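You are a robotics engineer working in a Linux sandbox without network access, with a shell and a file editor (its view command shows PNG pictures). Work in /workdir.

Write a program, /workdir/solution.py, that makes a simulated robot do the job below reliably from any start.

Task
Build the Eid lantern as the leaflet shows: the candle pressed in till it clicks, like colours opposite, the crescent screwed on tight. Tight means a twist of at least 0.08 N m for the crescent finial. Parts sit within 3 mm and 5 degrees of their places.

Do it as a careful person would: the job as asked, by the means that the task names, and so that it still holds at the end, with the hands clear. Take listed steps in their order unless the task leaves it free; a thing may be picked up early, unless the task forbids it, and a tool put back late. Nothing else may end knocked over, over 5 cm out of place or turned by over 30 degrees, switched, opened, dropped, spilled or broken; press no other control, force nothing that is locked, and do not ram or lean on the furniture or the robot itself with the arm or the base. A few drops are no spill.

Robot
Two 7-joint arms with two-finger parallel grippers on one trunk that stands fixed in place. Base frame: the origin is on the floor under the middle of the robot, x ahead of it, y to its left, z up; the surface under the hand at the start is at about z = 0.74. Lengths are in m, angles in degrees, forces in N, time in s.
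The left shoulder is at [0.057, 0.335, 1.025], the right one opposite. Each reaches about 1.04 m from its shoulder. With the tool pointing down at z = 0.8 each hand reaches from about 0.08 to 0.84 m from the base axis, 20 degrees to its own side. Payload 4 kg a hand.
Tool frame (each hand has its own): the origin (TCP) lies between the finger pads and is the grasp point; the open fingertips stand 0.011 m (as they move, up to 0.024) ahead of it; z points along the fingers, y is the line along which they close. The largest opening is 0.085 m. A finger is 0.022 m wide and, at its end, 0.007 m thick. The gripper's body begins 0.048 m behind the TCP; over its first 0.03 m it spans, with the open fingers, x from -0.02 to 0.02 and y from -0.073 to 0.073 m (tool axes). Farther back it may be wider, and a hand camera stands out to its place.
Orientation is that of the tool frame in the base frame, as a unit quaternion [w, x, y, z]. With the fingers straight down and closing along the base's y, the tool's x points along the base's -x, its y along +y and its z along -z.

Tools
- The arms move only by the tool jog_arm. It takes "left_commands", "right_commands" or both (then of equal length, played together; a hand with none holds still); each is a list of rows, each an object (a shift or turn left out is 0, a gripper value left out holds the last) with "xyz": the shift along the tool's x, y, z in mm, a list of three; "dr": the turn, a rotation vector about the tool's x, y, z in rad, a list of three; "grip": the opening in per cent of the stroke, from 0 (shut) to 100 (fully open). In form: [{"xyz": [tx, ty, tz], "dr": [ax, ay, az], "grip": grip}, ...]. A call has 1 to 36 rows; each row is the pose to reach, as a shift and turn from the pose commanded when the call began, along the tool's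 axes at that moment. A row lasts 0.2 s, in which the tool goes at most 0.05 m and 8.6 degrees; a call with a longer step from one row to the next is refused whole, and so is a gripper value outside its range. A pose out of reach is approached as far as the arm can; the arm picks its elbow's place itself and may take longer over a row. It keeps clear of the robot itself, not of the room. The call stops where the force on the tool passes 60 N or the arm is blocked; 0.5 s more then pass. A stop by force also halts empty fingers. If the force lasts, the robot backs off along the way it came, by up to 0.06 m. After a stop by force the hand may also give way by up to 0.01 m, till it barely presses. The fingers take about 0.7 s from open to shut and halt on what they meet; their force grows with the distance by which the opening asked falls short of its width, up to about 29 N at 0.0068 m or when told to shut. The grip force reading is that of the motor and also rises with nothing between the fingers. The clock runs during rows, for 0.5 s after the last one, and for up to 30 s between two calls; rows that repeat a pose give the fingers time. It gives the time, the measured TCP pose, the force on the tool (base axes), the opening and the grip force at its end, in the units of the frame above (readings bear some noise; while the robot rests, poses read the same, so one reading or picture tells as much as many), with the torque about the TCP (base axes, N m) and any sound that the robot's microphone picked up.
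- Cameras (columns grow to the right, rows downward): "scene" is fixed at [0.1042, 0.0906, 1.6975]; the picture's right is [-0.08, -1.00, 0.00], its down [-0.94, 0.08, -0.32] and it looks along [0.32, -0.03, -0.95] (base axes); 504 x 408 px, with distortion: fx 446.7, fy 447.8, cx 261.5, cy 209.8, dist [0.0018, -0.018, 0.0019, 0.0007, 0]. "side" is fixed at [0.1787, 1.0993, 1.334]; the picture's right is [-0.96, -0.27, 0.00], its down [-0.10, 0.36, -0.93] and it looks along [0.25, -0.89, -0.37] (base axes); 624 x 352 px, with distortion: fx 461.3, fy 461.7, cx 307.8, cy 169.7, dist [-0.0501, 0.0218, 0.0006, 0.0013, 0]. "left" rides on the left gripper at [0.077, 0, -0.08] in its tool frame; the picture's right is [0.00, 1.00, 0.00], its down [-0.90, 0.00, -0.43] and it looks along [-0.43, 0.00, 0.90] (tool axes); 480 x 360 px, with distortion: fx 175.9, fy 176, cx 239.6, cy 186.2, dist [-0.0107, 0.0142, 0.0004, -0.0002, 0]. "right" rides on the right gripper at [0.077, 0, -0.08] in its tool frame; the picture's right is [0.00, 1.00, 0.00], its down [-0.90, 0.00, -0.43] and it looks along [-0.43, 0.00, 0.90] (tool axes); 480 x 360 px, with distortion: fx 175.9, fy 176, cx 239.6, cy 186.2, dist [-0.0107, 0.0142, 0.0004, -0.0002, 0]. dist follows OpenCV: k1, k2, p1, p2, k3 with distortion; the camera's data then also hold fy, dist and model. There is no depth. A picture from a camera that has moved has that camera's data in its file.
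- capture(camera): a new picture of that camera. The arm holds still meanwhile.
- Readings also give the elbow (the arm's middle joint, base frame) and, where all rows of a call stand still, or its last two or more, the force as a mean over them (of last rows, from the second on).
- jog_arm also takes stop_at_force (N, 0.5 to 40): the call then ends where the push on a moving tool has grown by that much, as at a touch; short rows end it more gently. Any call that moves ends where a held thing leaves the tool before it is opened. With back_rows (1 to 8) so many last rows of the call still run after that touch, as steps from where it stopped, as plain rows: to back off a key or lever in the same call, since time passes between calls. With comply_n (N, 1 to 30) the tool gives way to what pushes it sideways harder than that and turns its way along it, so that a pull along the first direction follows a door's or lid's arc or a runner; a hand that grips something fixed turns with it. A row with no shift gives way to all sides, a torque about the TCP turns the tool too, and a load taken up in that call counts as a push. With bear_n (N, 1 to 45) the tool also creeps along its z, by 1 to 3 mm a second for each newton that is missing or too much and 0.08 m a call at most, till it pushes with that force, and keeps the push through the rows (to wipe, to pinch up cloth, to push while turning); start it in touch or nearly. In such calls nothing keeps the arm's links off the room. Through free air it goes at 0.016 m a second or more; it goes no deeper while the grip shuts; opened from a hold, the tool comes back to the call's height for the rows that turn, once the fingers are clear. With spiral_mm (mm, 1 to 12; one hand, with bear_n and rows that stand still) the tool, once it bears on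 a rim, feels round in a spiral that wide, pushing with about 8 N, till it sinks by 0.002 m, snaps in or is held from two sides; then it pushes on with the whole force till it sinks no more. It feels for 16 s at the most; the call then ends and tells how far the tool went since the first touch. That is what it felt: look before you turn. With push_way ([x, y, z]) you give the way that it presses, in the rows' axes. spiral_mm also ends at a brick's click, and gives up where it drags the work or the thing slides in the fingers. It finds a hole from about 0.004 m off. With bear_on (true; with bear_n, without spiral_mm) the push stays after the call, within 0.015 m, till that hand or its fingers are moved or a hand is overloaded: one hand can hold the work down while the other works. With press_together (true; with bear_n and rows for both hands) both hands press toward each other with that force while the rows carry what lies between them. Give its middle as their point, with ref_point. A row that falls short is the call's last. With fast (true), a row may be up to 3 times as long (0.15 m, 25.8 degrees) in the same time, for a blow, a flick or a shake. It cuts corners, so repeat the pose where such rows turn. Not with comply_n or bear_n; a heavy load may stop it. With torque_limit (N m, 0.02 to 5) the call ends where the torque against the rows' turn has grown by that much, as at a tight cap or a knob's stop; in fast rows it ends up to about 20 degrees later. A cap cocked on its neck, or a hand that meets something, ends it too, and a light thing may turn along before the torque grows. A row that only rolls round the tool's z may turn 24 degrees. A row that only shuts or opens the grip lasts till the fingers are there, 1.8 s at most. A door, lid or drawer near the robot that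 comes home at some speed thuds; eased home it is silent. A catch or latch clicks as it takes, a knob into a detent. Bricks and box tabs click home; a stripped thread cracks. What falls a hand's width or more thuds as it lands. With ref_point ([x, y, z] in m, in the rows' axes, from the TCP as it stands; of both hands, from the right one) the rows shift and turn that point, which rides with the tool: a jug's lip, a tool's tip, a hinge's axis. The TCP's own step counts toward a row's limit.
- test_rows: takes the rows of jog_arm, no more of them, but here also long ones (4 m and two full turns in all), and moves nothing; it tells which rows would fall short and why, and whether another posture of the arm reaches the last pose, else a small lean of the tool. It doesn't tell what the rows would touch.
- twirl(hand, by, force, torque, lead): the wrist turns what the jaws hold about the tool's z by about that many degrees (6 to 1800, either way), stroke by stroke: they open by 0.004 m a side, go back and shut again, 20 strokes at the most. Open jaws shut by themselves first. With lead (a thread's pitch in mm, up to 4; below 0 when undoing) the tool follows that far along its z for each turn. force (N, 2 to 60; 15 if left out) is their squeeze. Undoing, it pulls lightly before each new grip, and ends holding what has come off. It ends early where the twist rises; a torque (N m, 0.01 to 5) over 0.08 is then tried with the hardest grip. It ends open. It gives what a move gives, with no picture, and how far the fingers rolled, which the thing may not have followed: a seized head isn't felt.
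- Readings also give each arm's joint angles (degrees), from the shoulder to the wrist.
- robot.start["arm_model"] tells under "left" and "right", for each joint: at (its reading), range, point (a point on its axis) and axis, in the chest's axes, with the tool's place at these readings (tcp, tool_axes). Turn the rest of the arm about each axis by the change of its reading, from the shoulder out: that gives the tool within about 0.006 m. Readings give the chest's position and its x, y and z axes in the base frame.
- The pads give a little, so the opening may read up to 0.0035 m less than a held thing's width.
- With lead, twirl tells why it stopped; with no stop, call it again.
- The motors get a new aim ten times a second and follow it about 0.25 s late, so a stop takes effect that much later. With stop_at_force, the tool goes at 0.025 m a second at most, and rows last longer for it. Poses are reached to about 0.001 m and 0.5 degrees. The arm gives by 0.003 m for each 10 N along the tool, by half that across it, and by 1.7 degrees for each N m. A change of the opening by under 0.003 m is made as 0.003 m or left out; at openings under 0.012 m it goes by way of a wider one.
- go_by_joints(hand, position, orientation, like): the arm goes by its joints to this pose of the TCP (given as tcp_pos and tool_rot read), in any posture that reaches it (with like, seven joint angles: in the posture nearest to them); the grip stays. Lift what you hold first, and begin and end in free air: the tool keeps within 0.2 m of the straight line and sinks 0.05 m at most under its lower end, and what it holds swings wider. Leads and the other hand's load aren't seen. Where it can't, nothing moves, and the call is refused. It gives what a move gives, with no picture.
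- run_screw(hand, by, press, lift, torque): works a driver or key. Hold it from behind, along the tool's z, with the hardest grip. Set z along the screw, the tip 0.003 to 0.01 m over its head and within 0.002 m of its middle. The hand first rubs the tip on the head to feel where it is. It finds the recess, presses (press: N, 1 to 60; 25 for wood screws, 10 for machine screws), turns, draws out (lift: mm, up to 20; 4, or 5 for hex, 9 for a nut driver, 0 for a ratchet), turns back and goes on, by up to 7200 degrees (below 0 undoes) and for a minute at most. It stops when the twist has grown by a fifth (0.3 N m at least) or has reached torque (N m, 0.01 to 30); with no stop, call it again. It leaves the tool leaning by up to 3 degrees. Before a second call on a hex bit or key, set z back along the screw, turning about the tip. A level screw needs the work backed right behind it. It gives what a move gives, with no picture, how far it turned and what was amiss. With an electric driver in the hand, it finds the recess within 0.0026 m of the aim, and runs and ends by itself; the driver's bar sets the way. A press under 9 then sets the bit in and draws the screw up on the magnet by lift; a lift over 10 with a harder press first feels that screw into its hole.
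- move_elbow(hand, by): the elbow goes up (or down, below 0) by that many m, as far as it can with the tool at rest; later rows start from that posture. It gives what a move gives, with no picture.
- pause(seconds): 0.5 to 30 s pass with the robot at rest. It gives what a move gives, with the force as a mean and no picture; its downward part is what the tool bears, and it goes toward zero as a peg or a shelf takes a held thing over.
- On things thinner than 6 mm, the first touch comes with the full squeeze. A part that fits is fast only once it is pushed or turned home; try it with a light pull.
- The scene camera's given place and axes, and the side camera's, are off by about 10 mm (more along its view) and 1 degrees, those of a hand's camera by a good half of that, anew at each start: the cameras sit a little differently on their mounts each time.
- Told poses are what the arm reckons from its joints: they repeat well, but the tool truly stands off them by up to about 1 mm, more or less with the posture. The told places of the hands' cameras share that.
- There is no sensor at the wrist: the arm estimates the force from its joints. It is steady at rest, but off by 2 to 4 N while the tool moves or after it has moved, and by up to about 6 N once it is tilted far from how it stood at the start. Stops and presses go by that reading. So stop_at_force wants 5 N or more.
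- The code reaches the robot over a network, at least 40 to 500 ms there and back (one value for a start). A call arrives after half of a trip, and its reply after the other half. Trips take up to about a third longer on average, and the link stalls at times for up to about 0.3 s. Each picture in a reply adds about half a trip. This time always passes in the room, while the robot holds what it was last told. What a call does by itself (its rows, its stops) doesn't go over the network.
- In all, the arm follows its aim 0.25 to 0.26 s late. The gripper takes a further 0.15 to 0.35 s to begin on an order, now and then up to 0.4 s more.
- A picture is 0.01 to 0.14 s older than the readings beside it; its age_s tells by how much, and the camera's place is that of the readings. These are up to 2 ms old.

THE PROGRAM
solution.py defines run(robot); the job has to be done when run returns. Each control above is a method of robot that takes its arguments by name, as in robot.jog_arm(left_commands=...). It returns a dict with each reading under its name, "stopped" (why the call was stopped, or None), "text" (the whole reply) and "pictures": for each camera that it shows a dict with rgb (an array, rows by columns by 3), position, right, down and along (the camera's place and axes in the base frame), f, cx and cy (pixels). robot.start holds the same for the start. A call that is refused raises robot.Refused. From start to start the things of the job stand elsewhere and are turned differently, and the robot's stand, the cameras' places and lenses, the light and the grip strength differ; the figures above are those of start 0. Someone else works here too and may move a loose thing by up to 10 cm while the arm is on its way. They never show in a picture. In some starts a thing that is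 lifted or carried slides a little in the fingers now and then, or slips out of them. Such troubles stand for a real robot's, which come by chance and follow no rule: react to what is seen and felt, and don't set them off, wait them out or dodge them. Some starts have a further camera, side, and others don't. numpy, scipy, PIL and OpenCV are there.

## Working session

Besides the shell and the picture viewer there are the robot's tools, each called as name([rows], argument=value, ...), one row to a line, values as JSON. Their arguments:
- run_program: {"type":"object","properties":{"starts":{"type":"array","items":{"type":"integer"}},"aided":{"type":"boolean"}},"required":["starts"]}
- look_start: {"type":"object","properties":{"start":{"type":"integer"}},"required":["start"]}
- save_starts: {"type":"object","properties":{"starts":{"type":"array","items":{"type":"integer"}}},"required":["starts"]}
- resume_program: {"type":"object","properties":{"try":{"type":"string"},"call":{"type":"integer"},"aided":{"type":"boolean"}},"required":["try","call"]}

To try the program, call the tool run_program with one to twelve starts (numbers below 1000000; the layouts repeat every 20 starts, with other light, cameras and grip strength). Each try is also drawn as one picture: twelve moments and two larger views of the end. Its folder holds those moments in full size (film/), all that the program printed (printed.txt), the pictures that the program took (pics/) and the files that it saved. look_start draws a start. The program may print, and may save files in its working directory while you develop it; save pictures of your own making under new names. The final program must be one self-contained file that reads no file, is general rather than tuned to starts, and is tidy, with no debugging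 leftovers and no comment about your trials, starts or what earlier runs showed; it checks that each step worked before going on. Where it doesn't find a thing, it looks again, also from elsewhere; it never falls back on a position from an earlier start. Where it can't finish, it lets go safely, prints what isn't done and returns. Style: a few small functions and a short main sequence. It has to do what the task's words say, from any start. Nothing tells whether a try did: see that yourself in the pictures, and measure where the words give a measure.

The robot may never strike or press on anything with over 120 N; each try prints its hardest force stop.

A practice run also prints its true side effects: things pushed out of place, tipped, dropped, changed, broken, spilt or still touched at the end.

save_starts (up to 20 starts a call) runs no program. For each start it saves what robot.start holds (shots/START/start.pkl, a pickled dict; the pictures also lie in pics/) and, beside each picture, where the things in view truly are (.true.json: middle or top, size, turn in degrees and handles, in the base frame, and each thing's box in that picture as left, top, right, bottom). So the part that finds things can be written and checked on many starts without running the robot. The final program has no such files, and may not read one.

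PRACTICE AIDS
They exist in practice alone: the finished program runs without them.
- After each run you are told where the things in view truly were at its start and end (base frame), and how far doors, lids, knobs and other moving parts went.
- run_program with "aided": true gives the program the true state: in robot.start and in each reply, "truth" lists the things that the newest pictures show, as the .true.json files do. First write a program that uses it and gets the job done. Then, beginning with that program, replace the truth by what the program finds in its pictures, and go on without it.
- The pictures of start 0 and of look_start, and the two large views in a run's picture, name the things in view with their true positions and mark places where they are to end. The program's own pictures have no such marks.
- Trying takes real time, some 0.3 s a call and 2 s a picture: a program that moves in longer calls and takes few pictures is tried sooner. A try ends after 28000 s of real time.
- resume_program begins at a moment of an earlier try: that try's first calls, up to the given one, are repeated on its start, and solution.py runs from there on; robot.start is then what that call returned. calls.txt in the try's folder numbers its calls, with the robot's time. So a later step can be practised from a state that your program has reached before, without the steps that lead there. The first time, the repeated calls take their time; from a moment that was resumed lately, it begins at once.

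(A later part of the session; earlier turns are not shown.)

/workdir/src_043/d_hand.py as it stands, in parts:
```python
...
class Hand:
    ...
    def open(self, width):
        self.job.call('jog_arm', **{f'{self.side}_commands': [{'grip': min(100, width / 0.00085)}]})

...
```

View /workdir/runs/043_start69/film.png

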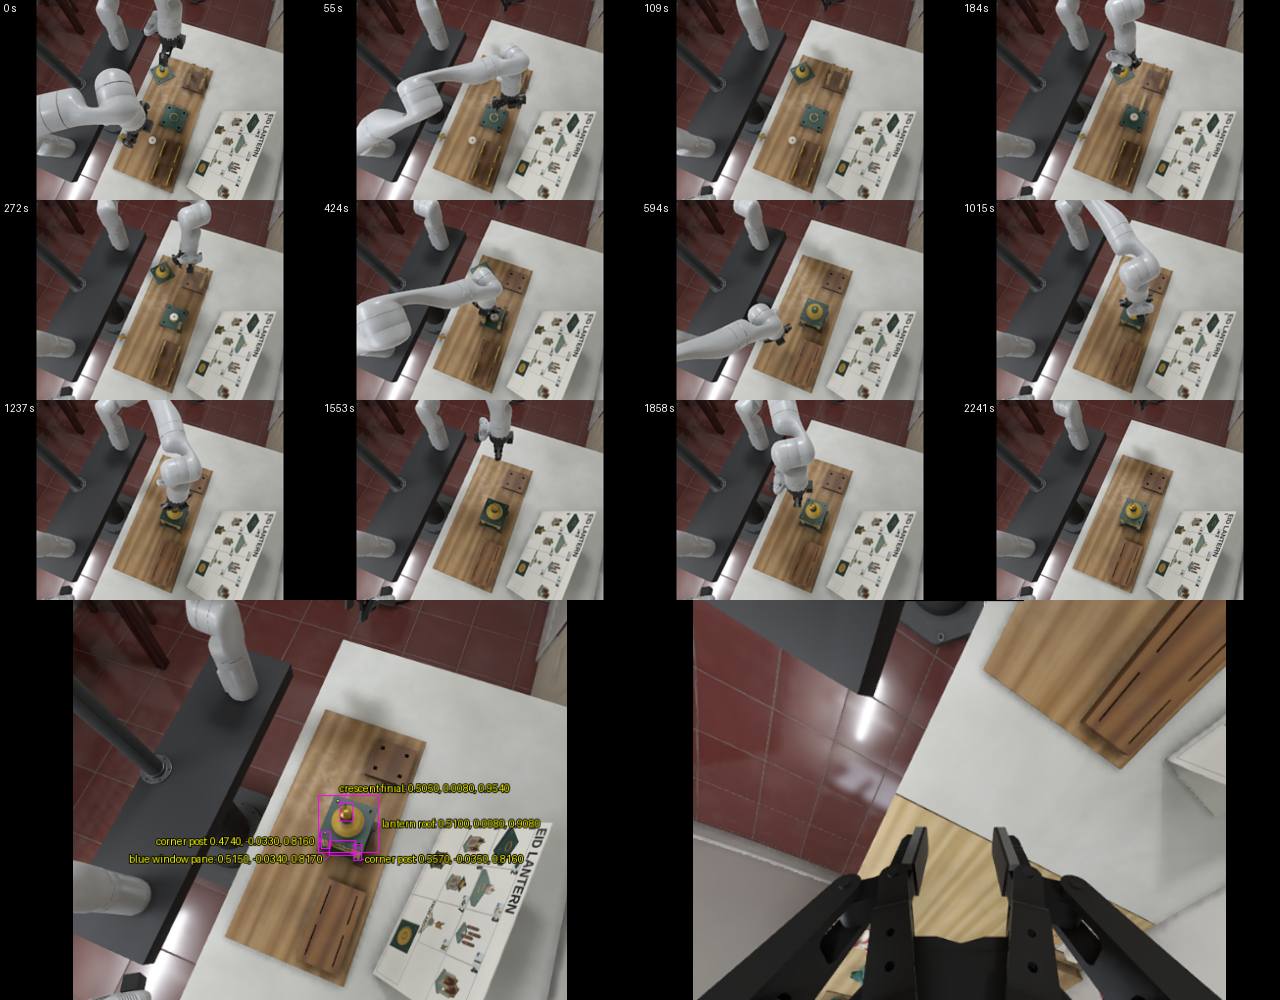

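```bash
cd /workdir; awk '{printf "%s %s %s | ", $1,$2,$4} NR%8==0{print ""}' runs/043_start69/calls.txt; ls runs/043_start69 runs/043_start69/pics | head -150 | tr '\n' ' '; cat dev/vv.py
```

```text
1 3.1 jog_arm | 2 7.0 go_by_joints | 3 10.8 jog_arm | 4 15.2 go_by_joints | 5 19.6 jog_arm | 6 19.6 capture | 7 22.1 jog_arm | 8 22.1 capture | 
9 24.1 jog_arm | 10 24.2 capture | 11 28.1 jog_arm | 12 28.1 capture | 13 31.1 jog_arm | 14 31.2 capture | 15 35.4 jog_arm | 16 35.5 capture | 
17 37.5 jog_arm | 18 37.6 capture | 19 41.8 jog_arm | 20 41.9 capture | 21 46.0 jog_arm | 22 49.7 jog_arm | 23 49.8 capture | 24 51.7 jog_arm | 
25 51.8 capture | 26 55.1 jog_arm | 27 55.2 capture | 28 58.1 jog_arm | 29 58.1 capture | 30 62.4 jog_arm | 31 62.4 capture | 32 64.4 jog_arm | 
33 64.4 capture | 34 68.6 jog_arm | 35 68.7 capture | 36 72.5 jog_arm | 37 72.6 capture | 38 75.0 jog_arm | 39 75.0 capture | 40 95.5 jog_arm | 
41 95.6 capture | 42 101.1 jog_arm | 43 103.5 jog_arm | 44 103.5 capture | 45 109.2 jog_arm | 46 109.3 test_rows | 47 114.4 jog_arm | 48 114.5 capture | 
49 116.5 jog_arm | 50 116.6 capture | 51 120.5 test_rows | 52 124.1 jog_arm | 53 125.2 jog_arm | 54 128.2 jog_arm | 55 128.2 capture | 56 130.2 jog_arm | 
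57 132.6 jog_arm | 58 132.7 capture | 59 134.1 jog_arm | 60 136.5 jog_arm | 61 139.0 jog_arm | 62 140.2 jog_arm | 63 144.2 jog_arm | 64 144.3 test_rows | 
65 149.5 jog_arm | 66 149.6 capture | 67 151.6 jog_arm | 68 151.7 capture | 69 152.3 test_rows | 70 156.6 jog_arm | 71 158.0 jog_arm | 72 160.9 jog_arm | 
73 161.0 capture | 74 162.5 jog_arm | 75 164.7 jog_arm | 76 166.1 jog_arm | 77 169.1 jog_arm | 78 169.1 capture | 79 175.1 jog_arm | 80 175.2 capture | 
81 183.6 jog_arm | 82 183.7 capture | 83 188.1 test_rows | 84 193.2 jog_arm | 85 193.3 capture | 86 195.5 jog_arm | 87 195.6 capture | 88 206.4 test_rows | 
89 211.6 jog_arm | 90 211.7 capture | 91 213.7 jog_arm | 92 213.8 capture | 93 224.1 test_rows | 94 226.8 jog_arm | 95 227.6 jog_arm | 96 230.7 jog_arm | 
97 230.7 capture | 98 232.2 jog_arm | 99 234.8 jog_arm | 100 234.8 capture | 101 235.2 test_rows | 102 240.6 jog_arm | 103 241.8 jog_arm | 104 244.7 jog_arm | 
105 246.1 jog_arm | 106 247.2 jog_arm | 107 248.2 jog_arm | 108 251.4 jog_arm | 109 251.5 capture | 110 256.4 jog_arm | 111 256.5 capture | 112 257.9 jog_arm | 
113 260.5 jog_arm | 114 263.5 jog_arm | 115 264.9 jog_arm | 116 268.9 jog_arm | 117 269.0 test_rows | 118 269.1 test_rows | 119 271.6 jog_arm | 120 271.7 capture | 
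121 273.9 jog_arm | 122 274.0 capture | 123 283.9 test_rows | 124 285.8 jog_arm | 125 286.6 jog_arm | 126 289.5 jog_arm | 127 289.6 capture | 128 290.9 jog_arm | 
129 294.0 jog_arm | 130 294.1 capture | 131 295.6 jog_arm | 132 298.1 jog_arm | 133 301.0 jog_arm | 134 302.2 jog_arm | 135 302.5 test_rows | 136 305.3 jog_arm | 
137 305.4 capture | 138 307.6 jog_arm | 139 307.6 capture | 140 308.0 test_rows | 141 310.2 jog_arm | 142 311.0 jog_arm | 143 313.9 jog_arm | 144 314.0 capture | 
145 315.3 jog_arm | 146 319.5 jog_arm | 147 319.6 capture | 148 321.2 jog_arm | 149 323.8 jog_arm | 150 326.7 jog_arm | 151 327.8 jog_arm | 152 328.1 test_rows | 
153 332.7 jog_arm | 154 332.8 capture | 155 334.8 jog_arm | 156 334.9 capture | 157 335.6 test_rows | 158 340.1 jog_arm | 159 340.8 jog_arm | 160 343.8 jog_arm | 
161 343.9 capture | 162 345.1 jog_arm | 163 348.1 jog_arm | 164 348.2 capture | 165 349.7 jog_arm | 166 352.1 jog_arm | 167 354.9 jog_arm | 168 356.0 jog_arm | 
169 360.0 jog_arm | 170 360.1 test_rows | 171 363.2 jog_arm | 172 363.3 capture | 173 365.5 jog_arm | 174 365.5 capture | 175 365.9 test_rows | 176 367.7 jog_arm | 
177 369.6 jog_arm | 178 372.5 jog_arm | 179 373.9 jog_arm | 180 376.7 jog_arm | 181 376.7 capture | 182 378.3 jog_arm | 183 380.8 jog_arm | 184 384.9 jog_arm | 
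185 387.1 jog_arm | 186 387.1 capture | 187 389.0 jog_arm | 188 389.1 capture | 189 391.4 jog_arm | 190 391.4 capture | 191 392.7 jog_arm | 192 393.0 test_rows | 
193 394.8 jog_arm | 194 394.9 capture | 195 396.9 jog_arm | 196 396.9 capture | 197 397.4 test_rows | 198 399.8 jog_arm | 199 399.9 capture | 200 402.0 jog_arm | 
201 402.1 capture | 202 402.4 test_rows | 203 404.0 jog_arm | 204 404.8 jog_arm | 205 407.7 jog_arm | 206 409.1 jog_arm | 207 412.5 jog_arm | 208 412.6 capture | 
209 414.2 jog_arm | 210 416.6 jog_arm | 211 420.7 jog_arm | 212 423.1 jog_arm | 213 424.3 jog_arm | 214 424.6 test_rows | 215 426.4 jog_arm | 216 426.5 capture | 
217 428.5 jog_arm | 218 428.6 capture | 219 429.0 test_rows | 220 431.2 jog_arm | 221 431.3 capture | 222 433.3 jog_arm | 223 433.4 capture | 224 433.7 test_rows | 
225 435.2 jog_arm | 226 436.0 jog_arm | 227 439.0 jog_arm | 228 440.3 jog_arm | 229 444.7 jog_arm | 230 444.8 capture | 231 446.3 jog_arm | 232 448.6 jog_arm | 
233 452.8 jog_arm | 234 455.3 jog_arm | 235 456.5 jog_arm | 236 461.4 jog_arm | 237 461.5 test_rows | 238 465.4 jog_arm | 239 465.5 capture | 240 467.5 jog_arm | 
241 467.6 capture | 242 472.0 jog_arm | 243 472.1 test_rows | 244 474.3 jog_arm | 245 474.4 capture | 246 476.4 jog_arm | 247 476.4 capture | 248 476.8 test_rows | 
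249 478.4 jog_arm | 250 479.1 jog_arm | 251 482.1 jog_arm | 252 483.4 jog_arm | 253 487.7 jog_arm | 254 487.8 capture | 255 489.3 jog_arm | 256 491.9 jog_arm | 
257 496.0 jog_arm | 258 498.4 jog_arm | 259 499.7 jog_arm | 260 500.0 test_rows | 261 505.6 jog_arm | 262 505.7 capture | 263 507.9 jog_arm | 264 508.0 capture | 
265 512.4 jog_arm | 266 512.5 test_rows | 267 512.6 test_rows | 268 515.0 jog_arm | 269 515.1 capture | 270 517.2 jog_arm | 271 517.3 capture | 272 519.8 test_rows | 
273 523.8 jog_arm | 274 525.0 jog_arm | 275 527.9 jog_arm | 276 528.0 capture | 277 530.0 jog_arm | 278 531.3 jog_arm | 279 532.6 jog_arm | 280 533.0 test_rows | 
281 537.2 jog_arm | 282 537.3 capture | 283 539.3 jog_arm | 284 539.4 capture | 285 550.3 test_rows | 286 554.5 jog_arm | 287 555.3 jog_arm | 288 558.3 jog_arm | 
289 558.4 capture | 290 560.1 jog_arm | 291 563.3 jog_arm | 292 563.4 capture | 293 564.3 jog_arm | 294 565.6 jog_arm | 295 568.0 jog_arm | 296 570.3 jog_arm | 
297 571.4 jog_arm | 298 575.8 jog_arm | 299 575.9 test_rows | 300 576.0 test_rows | 301 579.1 jog_arm | 302 579.2 capture | 303 582.2 jog_arm | 304 582.3 capture | 
305 594.5 test_rows | 306 598.1 jog_arm | 307 599.4 jog_arm | 308 602.4 jog_arm | 309 602.5 capture | 310 604.4 jog_arm | 311 606.4 jog_arm | 312 606.5 capture | 
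313 608.0 jog_arm | 314 610.5 jog_arm | 315 612.6 jog_arm | 316 613.8 jog_arm | 317 614.8 jog_arm | 318 615.0 test_rows | 319 618.5 jog_arm | 320 618.5 capture | 
321 620.5 jog_arm | 322 620.6 capture | 323 625.6 jog_arm | 324 625.7 test_rows | 325 630.5 jog_arm | 326 631.7 jog_arm | 327 634.7 jog_arm | 328 634.8 capture | 
329 636.7 jog_arm | 330 640.9 jog_arm | 331 642.3 jog_arm | 332 646.5 jog_arm | 333 646.6 capture | 334 649.9 jog_arm | 335 649.9 capture | 336 654.2 jog_arm | 
337 654.3 capture | 338 655.6 test_rows | 339 660.0 jog_arm | 340 660.0 capture | 341 662.1 jog_arm | 342 662.1 capture | 343 670.1 test_rows | 344 675.1 jog_arm | 
345 675.9 jog_arm | 346 678.9 jog_arm | 347 678.9 capture | 348 680.9 jog_arm | 349 684.1 jog_arm | 350 684.4 capture | 351 685.6 jog_arm | 352 688.5 jog_arm | 
353 689.9 jog_arm | 354 752.7 twirl | 355 756.5 jog_arm | 356 757.7 jog_arm | 357 819.3 twirl | 358 823.0 jog_arm | 359 823.8 jog_arm | 360 885.8 twirl | 
361 889.6 jog_arm | 362 890.3 jog_arm | 363 952.6 twirl | 364 956.4 jog_arm | 365 957.2 jog_arm | 366 1015.4 twirl | 367 1019.2 jog_arm | 368 1020.4 jog_arm | 
369 1099.6 twirl | 370 1103.3 jog_arm | 371 1104.5 jog_arm | 372 1169.0 twirl | 373 1172.8 jog_arm | 374 1174.0 jog_arm | 375 1236.6 twirl | 376 1240.3 jog_arm | 
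377 1241.2 jog_arm | 378 1313.5 twirl | 379 1317.2 jog_arm | 380 1318.4 jog_arm | 381 1320.2 jog_arm | 382 1320.4 test_rows | 383 1322.4 jog_arm | 384 1322.5 capture | 
385 1324.5 jog_arm | 386 1324.6 capture | 387 1335.8 jog_arm | 388 1335.9 capture | 389 1339.8 jog_arm | 390 1339.8 capture | 391 1343.4 jog_arm | 392 1346.2 jog_arm | 
393 1346.3 capture | 394 1360.9 jog_arm | 395 1361.0 capture | 396 1366.1 jog_arm | 397 1370.5 jog_arm | 398 1370.6 capture | 399 1388.3 jog_arm | 400 1390.7 jog_arm | 
401 1390.8 capture | 402 1394.0 jog_arm | 403 1396.5 jog_arm | 404 1396.6 capture | 405 1420.0 jog_arm | 406 1424.3 jog_arm | 407 1424.4 capture | 408 1429.2 jog_arm | 
409 1433.8 jog_arm | 410 1433.8 capture | 411 1456.7 test_rows | 412 1460.2 jog_arm | 413 1460.3 capture | 414 1462.4 jog_arm | 415 1462.4 capture | 416 1472.0 jog_arm | 
417 1472.1 capture | 418 1475.8 jog_arm | 419 1475.9 capture | 420 1479.5 jog_arm | 421 1482.3 jog_arm | 422 1482.3 capture | 423 1493.8 jog_arm | 424 1493.8 capture | 
425 1498.6 jog_arm | 426 1503.0 jog_arm | 427 1503.1 capture | 428 1523.0 jog_arm | 429 1525.4 jog_arm | 430 1525.5 capture | 431 1528.5 jog_arm | 432 1530.9 jog_arm | 
433 1531.0 capture | 434 1553.4 test_rows | 435 1557.0 jog_arm | 436 1557.0 capture | 437 1559.1 jog_arm | 438 1559.1 capture | 439 1570.0 jog_arm | 440 1570.0 capture | 
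441 1575.5 jog_arm | 442 1577.9 jog_arm | 443 1577.9 capture | 444 1582.2 jog_arm | 445 1584.7 jog_arm | 446 1584.8 capture | 447 1599.2 jog_arm | 448 1599.3 capture | 
449 1603.8 jog_arm | 450 1606.5 jog_arm | 451 1606.6 capture | 452 1624.6 jog_arm | 453 1624.6 capture | 454 1630.3 jog_arm | 455 1634.7 jog_arm | 456 1634.8 capture | 
457 1661.4 jog_arm | 458 1665.8 jog_arm | 459 1665.8 capture | 460 1671.8 jog_arm | 461 1676.2 jog_arm | 462 1676.3 capture | 463 1704.5 test_rows | 464 1707.0 jog_arm | 
465 1707.1 capture | 466 1709.3 jog_arm | 467 1709.4 capture | 468 1722.2 jog_arm | 469 1722.2 capture | 470 1727.5 jog_arm | 471 1730.0 jog_arm | 472 1730.1 capture | 
473 1734.6 jog_arm | 474 1737.2 jog_arm | 475 1737.2 capture | 476 1749.8 jog_arm | 477 1749.9 capture | 478 1753.9 jog_arm | 479 1756.7 jog_arm | 480 1756.7 capture | 
481 1777.2 jog_arm | 482 1777.2 capture | 483 1783.5 jog_arm | 484 1787.8 jog_arm | 485 1787.9 capture | 486 1812.6 jog_arm | 487 1817.0 jog_arm | 488 1817.0 capture | 
489 1823.0 jog_arm | 490 1827.2 jog_arm | 491 1827.3 capture | 492 1858.1 jog_arm | 493 1858.2 capture | 494 1863.4 jog_arm | 495 1865.7 jog_arm | 496 1865.8 capture | 
497 1870.1 jog_arm | 498 1872.5 jog_arm | 499 1872.6 capture | 500 1885.8 jog_arm | 501 1885.8 capture | 502 1890.3 jog_arm | 503 1893.1 jog_arm | 504 1893.2 capture | 
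505 1913.8 jog_arm | 506 1913.8 capture | 507 1920.5 jog_arm | 508 1924.9 jog_arm | 509 1925.0 capture | 510 1947.6 jog_arm | 511 1952.0 jog_arm | 512 1952.0 capture | 
513 1958.0 jog_arm | 514 1962.2 jog_arm | 515 1962.2 capture | 516 1987.0 jog_arm | 517 1987.0 capture | 518 1992.4 jog_arm | 519 1994.8 jog_arm | 520 1994.9 capture | 
521 1998.8 jog_arm | 522 2001.2 jog_arm | 523 2001.3 capture | 524 2014.6 jog_arm | 525 2014.7 capture | 526 2019.6 jog_arm | 527 2022.4 jog_arm | 528 2022.4 capture | 
529 2037.0 jog_arm | 530 2037.0 capture | 531 2043.5 jog_arm | 532 2048.1 jog_arm | 533 2048.1 capture | 534 2068.4 jog_arm | 535 2072.6 jog_arm | 536 2072.7 capture | 
537 2078.5 jog_arm | 538 2082.8 jog_arm | 539 2082.8 capture | 540 2111.1 jog_arm | 541 2111.2 capture | 542 2116.6 jog_arm | 543 2118.9 jog_arm | 544 2119.0 capture | 
545 2122.8 jog_arm | 546 2125.3 jog_arm | 547 2125.4 capture | 548 2137.4 jog_arm | 549 2137.5 capture | 550 2142.6 jog_arm | 551 2145.3 jog_arm | 552 2145.4 capture | 
553 2165.4 jog_arm | 554 2165.5 capture | 555 2171.3 jog_arm | 556 2175.7 jog_arm | 557 2175.7 capture | 558 2200.7 jog_arm | 559 2205.0 jog_arm | 560 2205.1 capture | 
561 2211.2 jog_arm | 562 2215.6 jog_arm | 563 2215.6 capture | 564 2241.1 jog_arm | runs/043_start69: calls.txt film film.png pics printed.txt solution.py  runs/043_start69/pics: 000_left.json 000_left.png 000_right.json 000_right.png 000_scene.json 000_scene.png 000_side.json 000_side.png 008_left.json 008_left.png 011_left.json 011_left.png 013_left.json 013_left.png 016_left.json 016_left.png 018_left.json 018_left.png 021_left.json 021_left.png 023_left.json 023_left.png 026_left.json 026_left.png 030_right.json 030_right.png 032_right.json 032_right.png 035_right.json 035_right.png 037_right.json 037_right.png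 040_right.json 040_right.png 042_right.json 042_right.png 045_right.json 045_right.png 047_right.json 047_right.png 050_right.json 050_right.png 053_right.json 053_right.png 057_left.json 057_left.png 062_right.json 062_right.png 065_right.json 065_right.png 071_right.json 071_right.png 075_right.json 075_right.png 085_left.json 085_left.png 087_left.json 087_left.png 093_left.json 093_left.png 099_left.json 099_left.png 101_left.json 101_left.png 104_left.json 104_left.png 108_left.json 108_left.png 110_left.json 110_left.png 114_left.json 114_left.png 116_left.json 116_left.png 122_left.json 122_left.png 125_left.json 125_left.png 135_right.json 135_right.png 138_right.json 138_right.png 148_left.json 148_left.png 150_left.json 150_left.png 156_left.json 156_left.png 159_left.json 159_left.png 167_left.json 167_left.png 169_left.json 169_left.png 174_left.json 174_left.png 178_left.json 178_left.png 185_left.json 185_left.png 187_left.json 187_left.png 193_left.json 193_left.png 196_left.json 196_left.png 205_right.json 205_right.png 207_right.json 207_right.png 214_right.json 214_right.png 220_right.json 220_right.png 222_right.json 222_right.png 224_right.json 224_right.png 228_right.json 228_right.png 230_right.json 230_right.png 233_right.json 233_right.png 236_right.json 236_right.png 243_right.json 243_right.png 252_right.json 252_right.png 254_right.json 254_right.png 257_right.json 257_right.png 259_right.json 259_right.png 266_right.json 266_right.png 276_left.json 276_left.png 278_left.json exec(open('/workdir/dev/vl.py').read())
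RAW=[0]
def rgain(run,side):
    f=f'/workdir/runs/{run}/pics/000_{side}.png'; im=cv2.imread(f) if os.path.exists(f) else None
    return np.ones(3,np.float32) if im is None or RAW[0] else gains(im[:,:,::-1])
import os
def vload(run,n):
    d=load(glob.glob(f'/workdir/runs/{run}/v{n:03d}.pkl')[0]); return d,View(d['pic'],d['mount'],d['origin'],d['screens'],rgain(run,d['side']))
SH={'candle':CANDLE,'post':POST,'red pane':PANES[RED],'blue pane':PANES[BLUE],'pane':PANES[RED],'roof':ROOF,'finial':FINIAL}
if __name__=='__main__' and len(sys.argv)>2 and 'vv.py' in sys.argv[0]:
    ims=[]
    for n in sys.argv[2:]:
        d,v=vload(sys.argv[1],int(n.rstrip('fn')))
        if d['part'] and not n.endswith('f'):
            P=d['pose']@d['held'] if d['held'] is not None else d['part_pose']
            ims.append(overlay(v,v.bare(SH[d['part']],P),P,360,n,pad=14,dots=not n.endswith('n')))
        else:
            im=np.ascontiguousarray(d['pic']['rgb'][::-1,::-1,::-1]); cv2.putText(im,n,(3,12),0,0.42,(0,255,255),1); ims.append(im)
    w=max(i.shape[1] for i in ims); sheet([cv2.copyMakeBorder(i,0,0,0,w-i.shape[1],0) for i in ims],min(len(ims),1900//w),'/workdir/v/m.png')
```

```bash
cd /workdir && ls runs/043_start69/film; ls runs/043_start69/pics | grep png | tr '\n' ' '; cat runs/043_start69/pics/008_left.json
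```

```text
00_0s.png
01_55s.png
02_109s.png
03_184s.png
04_272s.png
05_424s.png
06_594s.png
07_1015s.png
08_1237s.png
09_1553s.png
10_1858s.png
11_2241s.png
000_left.png 000_right.png 000_scene.png 000_side.png 008_left.png 011_left.png 013_left.png 016_left.png 018_left.png 021_left.png 023_left.png 026_left.png 030_right.png 032_right.png 035_right.png 037_right.png 040_right.png 042_right.png 045_right.png 047_right.png 050_right.png 053_right.png 057_left.png 062_right.png 065_right.png 071_right.png 075_right.png 085_left.png 087_left.png 093_left.png 099_left.png 101_left.png 104_left.png 108_left.png 110_left.png 114_left.png 116_left.png 122_left.png 125_left.png 135_right.png 138_right.png 148_left.png 150_left.png 156_left.png 159_left.png 167_left.png 169_left.png 174_left.png 178_left.png 185_left.png 187_left.png 193_left.png 196_left.png 205_right.png 207_right.png 214_right.png 220_right.png 222_right.png 224_right.png 228_right.png 230_right.png 233_right.png 236_right.png 243_right.png 252_right.png 254_right.png 257_right.png 259_right.png 266_right.png 276_left.png 278_left.png 283_right.png 285_right.png 292_right.png 301_right.png 303_right.png 308_left.png 310_left.png 316_left.png 322_left.png 324_left.png 330_left.png 333_left.png 343_right.png 345_right.png 351_right.png 354_right.png 362_right.png 364_right.png 371_left.png 376_left.png 378_left.png 380_left.png 383_left.png 385_left.png 391_left.png 394_left.png 437_left.png 439_left.png 441_left.png 443_left.png 446_right.png 448_right.png 451_left.png 455_right.png 458_left.png 461_right.png 464_left.png 467_left.png 470_left.png 472_left.png 474_left.png 477_right.png 479_right.png 482_left.png 485_right.png 488_left.png 492_left.png 494_left.png 496_left.png 499_right.png 502_left.png 504_left.png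 507_right.png 509_right.png 512_left.png 516_right.png 519_left.png 522_left.png 524_left.png 526_left.png 529_right.png 532_left.png 535_left.png 538_right.png 540_right.png 543_left.png 546_right.png 549_left.png 552_left.png 555_right.png 558_left.png 560_left.png 563_right.png 565_right.png 568_left.png 571_right.png 575_left.png 577_left.png 580_right.png 583_left.png 585_left.png 588_right.png 590_right.png 593_left.png 597_right.png 600_left.png 602_left.png 605_right.png 608_left.png 610_left.png 613_right.png 615_right.png 618_left.png 622_right.png 625_left.png {"position": [0.4069, -0.0262, 1.1203], "right": [-0.3436, 0.9391, 0.0008], "down": [0.8462, 0.3093, 0.4339], "along": [0.4072, 0.1499, -0.9009], "f": 175.9, "cx": 239.6, "cy": 186.2, "fy": 176.0, "dist": [-0.0107, 0.0142, 0.0004, -0.0002, 0], "model": "radial", "age_s": 0.02}
```

```bash
cd /workdir && cat > dev/pv.py <<'E'
import sys,glob,re,cv2,numpy as np
run=sys.argv[1]
caps=[int(l.split()[0]) for l in open(f'/workdir/runs/{run}/calls.txt') if 'capture' in l]
pics=sorted(f for f in glob.glob(f'/workdir/runs/{run}/pics/*.png') if '/000_' not in f)
m=dict(zip(caps,pics)); print(len(caps),len(pics))
ims=[]
for n in sys.argv[2:]:
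    z=n.endswith('z'); f=m[int(n.rstrip('z'))]; im=np.ascontiguousarray(cv2.imread(f)[::-1,::-1])
    if z: im=cv2.resize(im[40:220,120:360],(480,360),interpolation=cv2.INTER_CUBIC)
    cv2.putText(im,n+' '+f.split('/')[-1],(3,12),0,0.45,(0,255,255),1); ims.append(im)
while len(ims)%4: ims.append(0*ims[0])
cv2.imwrite('/workdir/v/m.png',np.vstack([np.hstack(ims[k:k+4]) for k in range(0,len(ims),4)]))
E
python3 dev/pv.py 043_start69 289 292 302 304 309 312 320 322 328 333 340 342 347 350 384 386
```

```text
162 162
```

View /workdir/v/m.png

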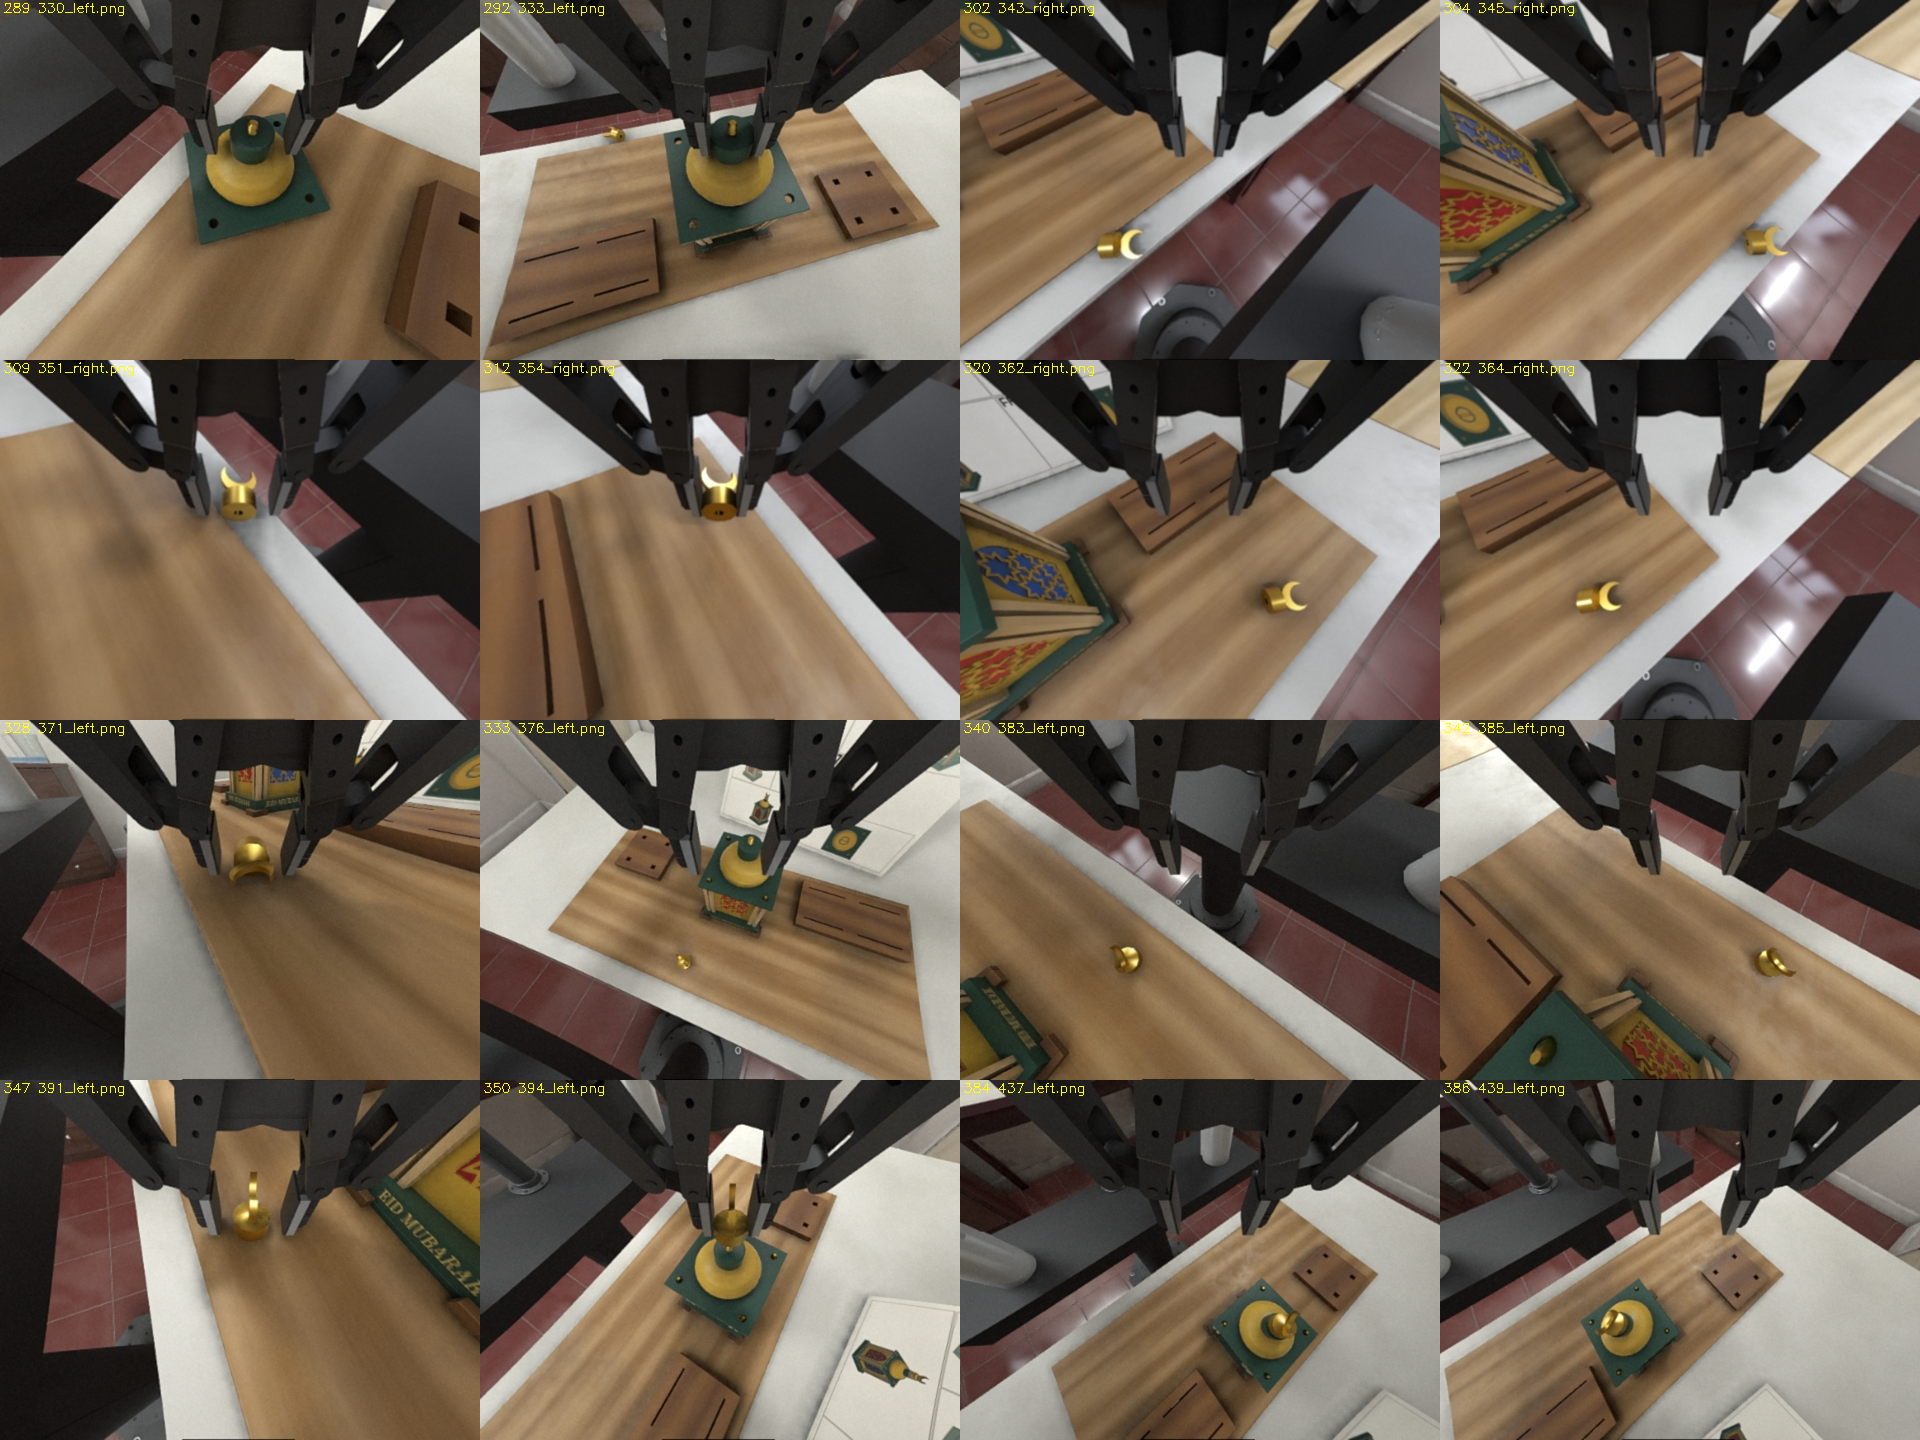

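```bash
cd /workdir && sed -n 268,277p runs/042_start60/calls.txt; cat > solution.py <<'E'
import numpy as np
from scipy.spatial.transform import Rotation
def show(r,tag):
    print(tag, r.get('text','')[:900].replace('\n',' | '))
    for t in r.get('truth',[]) or []:
        s=str(t)
        if 'finial' in s or 'roof' in s: print('   ',s[:330])
def pose(r):
    P=np.eye(4); P[:3,3]=r['left_tcp_pos']; P[:3,:3]=Rotation.from_quat(np.roll(r['left_tool_rot'],-1)).as_matrix(); return P
def run(robot):
    r=robot.start; show(r,'start'); w=r['left_joint angles'][6]; P0=pose(r)
    show(robot.capture(camera='left'),'cap')
    rolled=0
    for k in range(3):
        r=robot.twirl(hand='left',by=720,force=15,torque=0.15,lead=1.0); show(r,'twirl')
        rolled+=abs(r.get('fingers rolled',0))
        show(robot.capture(camera='left'),'cap')
        back=r['left_joint angles'][6]-w
        r=robot.jog_arm(left_commands=[{'dr':[0,0,-float(np.radians(a))]} for a in np.linspace(0,back,16)])
        T=P0.copy(); T[2,3]-=min(rolled/360000,0.006); M=np.linalg.inv(pose(r))@T
        rv=Rotation.from_matrix(M[:3,:3]).as_rotvec(); n=int(np.linalg.norm(rv)/0.12)+1
        r=robot.jog_arm(left_commands=[{'xyz':(1000*M[:3,3]*f).tolist(),'dr':(rv*f).tolist()} for f in np.linspace(0,1,n+1)[1:]]); show(r,'back')
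        show(robot.capture(camera='left'),'cap')
E
```

```text
268 537.2 s jog_arm
269 537.5 s capture
270 539.7 s jog_arm
271 543.2 s jog_arm
272 543.5 s capture
273 545.4 s jog_arm
274 548.1 s jog_arm
275 549.8 s jog_arm
276 600.6 s twirl
277 604.6 s jog_arm
```

resume_program(try="043_start69", call=353, aided=true)

```text
start 69: the program ran to its end; ended at 878 s after 16 calls; force stops 0; side effects: lantern finial is still touched; picture: runs/044_start69/film.png
truly, at the start (base frame, m): corner post middle [0.522, 0.277, 0.812], turned -90.0 degrees; corner post middle [0.522, 0.212, 0.812], turned -90.0 degrees; corner post middle [0.592, 0.277, 0.812], turned -90.0 degrees; corner post middle [0.592, 0.212, 0.812], turned -90.0 degrees; red window pane middle [0.522, -0.163, 0.797], turned -90.0 degrees; blue window pane middle [0.522, -0.263, 0.797], turned -90.0 degrees; red window pane middle [0.592, -0.263, 0.797], turned -90.0 degrees; blue window pane middle [0.592, -0.163, 0.797], turned -90.0 degrees; lantern roof middle [0.365, 0.233, 0.778], turned 140.0 degrees; battery candle middle [0.456, -0.139, 0.764], turned -152.0 degrees; crescent finial middle [0.302, -0.181, 0.753], turned -37.0 degrees; lantern base middle [0.517, 0.007, 0.759], turned -90.0 degrees; lantern jig middle [0.477, 0.007, 0.751], turned -90.0 degrees
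truly, at the end (base frame, m): corner post middle [0.558, 0.048, 0.816], turned 180.0 degrees; corner post middle [0.558, -0.034, 0.816], turned 0.0 degrees; corner post middle [0.476, 0.048, 0.816], turned -90.0 degrees; corner post middle [0.476, -0.034, 0.816], turned -90.0 degrees; red window pane middle [0.558, 0.008, 0.817], turned -90.0 degrees; blue window pane middle [0.517, -0.034, 0.817], turned -180.0 degrees; red window pane middle [0.476, 0.008, 0.817], turned -90.0 degrees; blue window pane middle [0.517, 0.049, 0.817], turned 180.0 degrees; lantern roof middle [0.518, 0.008, 0.902], turned 180.0 degrees; battery candle middle [0.517, 0.007, 0.785], turned -149.0 degrees; crescent finial middle [0.518, 0.007, 0.95], turned -69.0 degrees; lantern base middle [0.517, 0.007, 0.759], turned -90.0 degrees; lantern jig middle [0.476, 0.007, 0.751], turned -90.0 degrees; leaflet middle [0.81, -0.086, 0.873], turned -98.0 degrees
t: [0.005, 0.502, 0.865, 0.001] | right_contact_force: [1.3, -0.9, -0.4] | right_mean force: [1.36, -0.98, -0.36] | right_torque: [0.19, 0.16, -0.03] | right_opening: 0.0437 | right_finger_force: 0.1 | right_joint angles: [-87.2, 19.4, -79.3, 105.1, 20.1, 71.7, 121.9] | right_elbow: [0.0561, -0.4641, 1.4242] | chest position: [0.0001, -0.0, 1.0247] | chest axes: [[1.0, 0.0, 0.0], [0.0, 1.0, 0.0], [0.0, 0.0, 1.0]] | fingers rolled: 720.0 | strokes: 6
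    {'name': 'lantern roof', 'centre': [0.517, 0.008, 0.902], 'size': [0.108, 0.108, 0.065], 'yaw': 180.0, 'tilt': 0, 'foot_top_z': [0.87, 0.935]}
    {'name': 'crescent finial', 'centre': [0.517, 0.008, 0.95], 'size': [0.028, 0.026, 0.038], 'yaw': -59.0, 'tilt': 0, 'foot_top_z': [0.931, 0.969]}
cap taken
    {'name': 'lantern roof', 'centre': [0.517, 0.008, 0.902], 'size': [0.108, 0.108, 0.065], 'yaw': 180.0, 'tilt': 0, 'foot_top_z': [0.87, 0.935]}
    {'name': 'crescent finial', 'centre': [0.517, 0.008, 0.95], 'size': [0.028, 0.026, 0.038], 'yaw': -59.0, 'tilt': 0, 'foot_top_z': [0.931, 0.969]}
back time: 877.9 | left_tcp_pos: [0.5182, 0.0061, 0.9705] | left_tool_rot: [0.002, 0.866, -0.5, 0.001] | left_contact_force: [-3.1, 2.4, 12.5] | left_torque: [-0.12, -0.12, -0.23] | left_opening: 0.0137 | left_finger_force: 1.2 | left_joint angles: [28.5, 38.3, -12.8, 66.6, 8.0, 75.7, 19.4] | left_elbow: [0.2909, 0.2109, 1.3562] | right_tcp_pos: [0.3583, -0.4695, 1.0206] | right_tool_rot: [0.005, 0.502, 0.865, 0.001] | right_contact_force: [1.2, -0.9, -0.1] | right_torque: [0.24, 0.13, 0.06] | right_opening: 0.0437 | right_finger_force: 0.1 | right_joint angles: [-87.2, 19.4, -79.3, 105.1, 20.1, 71.7, 121.9] | right_elbow: [0.0561, -0.4641, 1.4242] | left joints allow a turn about the tool's z of: [180.0, -230.0] | chest position: [-0.0001, -0.0, 1.0247] | chest axes: [[1.0, 0.0, 0.0002], [0.0, 1.0, 0.0], [-0.0002, 0.0, 1.0]]
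    {'name': 'lantern roof', 'centre': [0.518, 0.007, 0.902], 'size': [0.108, 0.108, 0.065], 'yaw': 180.0, 'tilt': 0, 'foot_top_z': [0.87, 0.935]}
    {'name': 'crescent finial', 'centre': [0.518, 0.007, 0.95], 'size': [0.028, 0.026, 0.038], 'yaw': -69.0, 'tilt': 0, 'foot_top_z': [0.931, 0.969]}
cap taken
    {'name': 'lantern roof', 'centre': [0.518, 0.008, 0.902], 'size': [0.108, 0.108, 0.065], 'yaw': 180.0, 'tilt': 0, 'foot_top_z': [0.87, 0.935]}
    {'name': 'crescent finial', 'centre': [0.518, 0.007, 0.95], 'size': [0.028, 0.026, 0.038], 'yaw': -69.0, 'tilt': 0, 'foot_top_z': [0.931, 0.969]}
```

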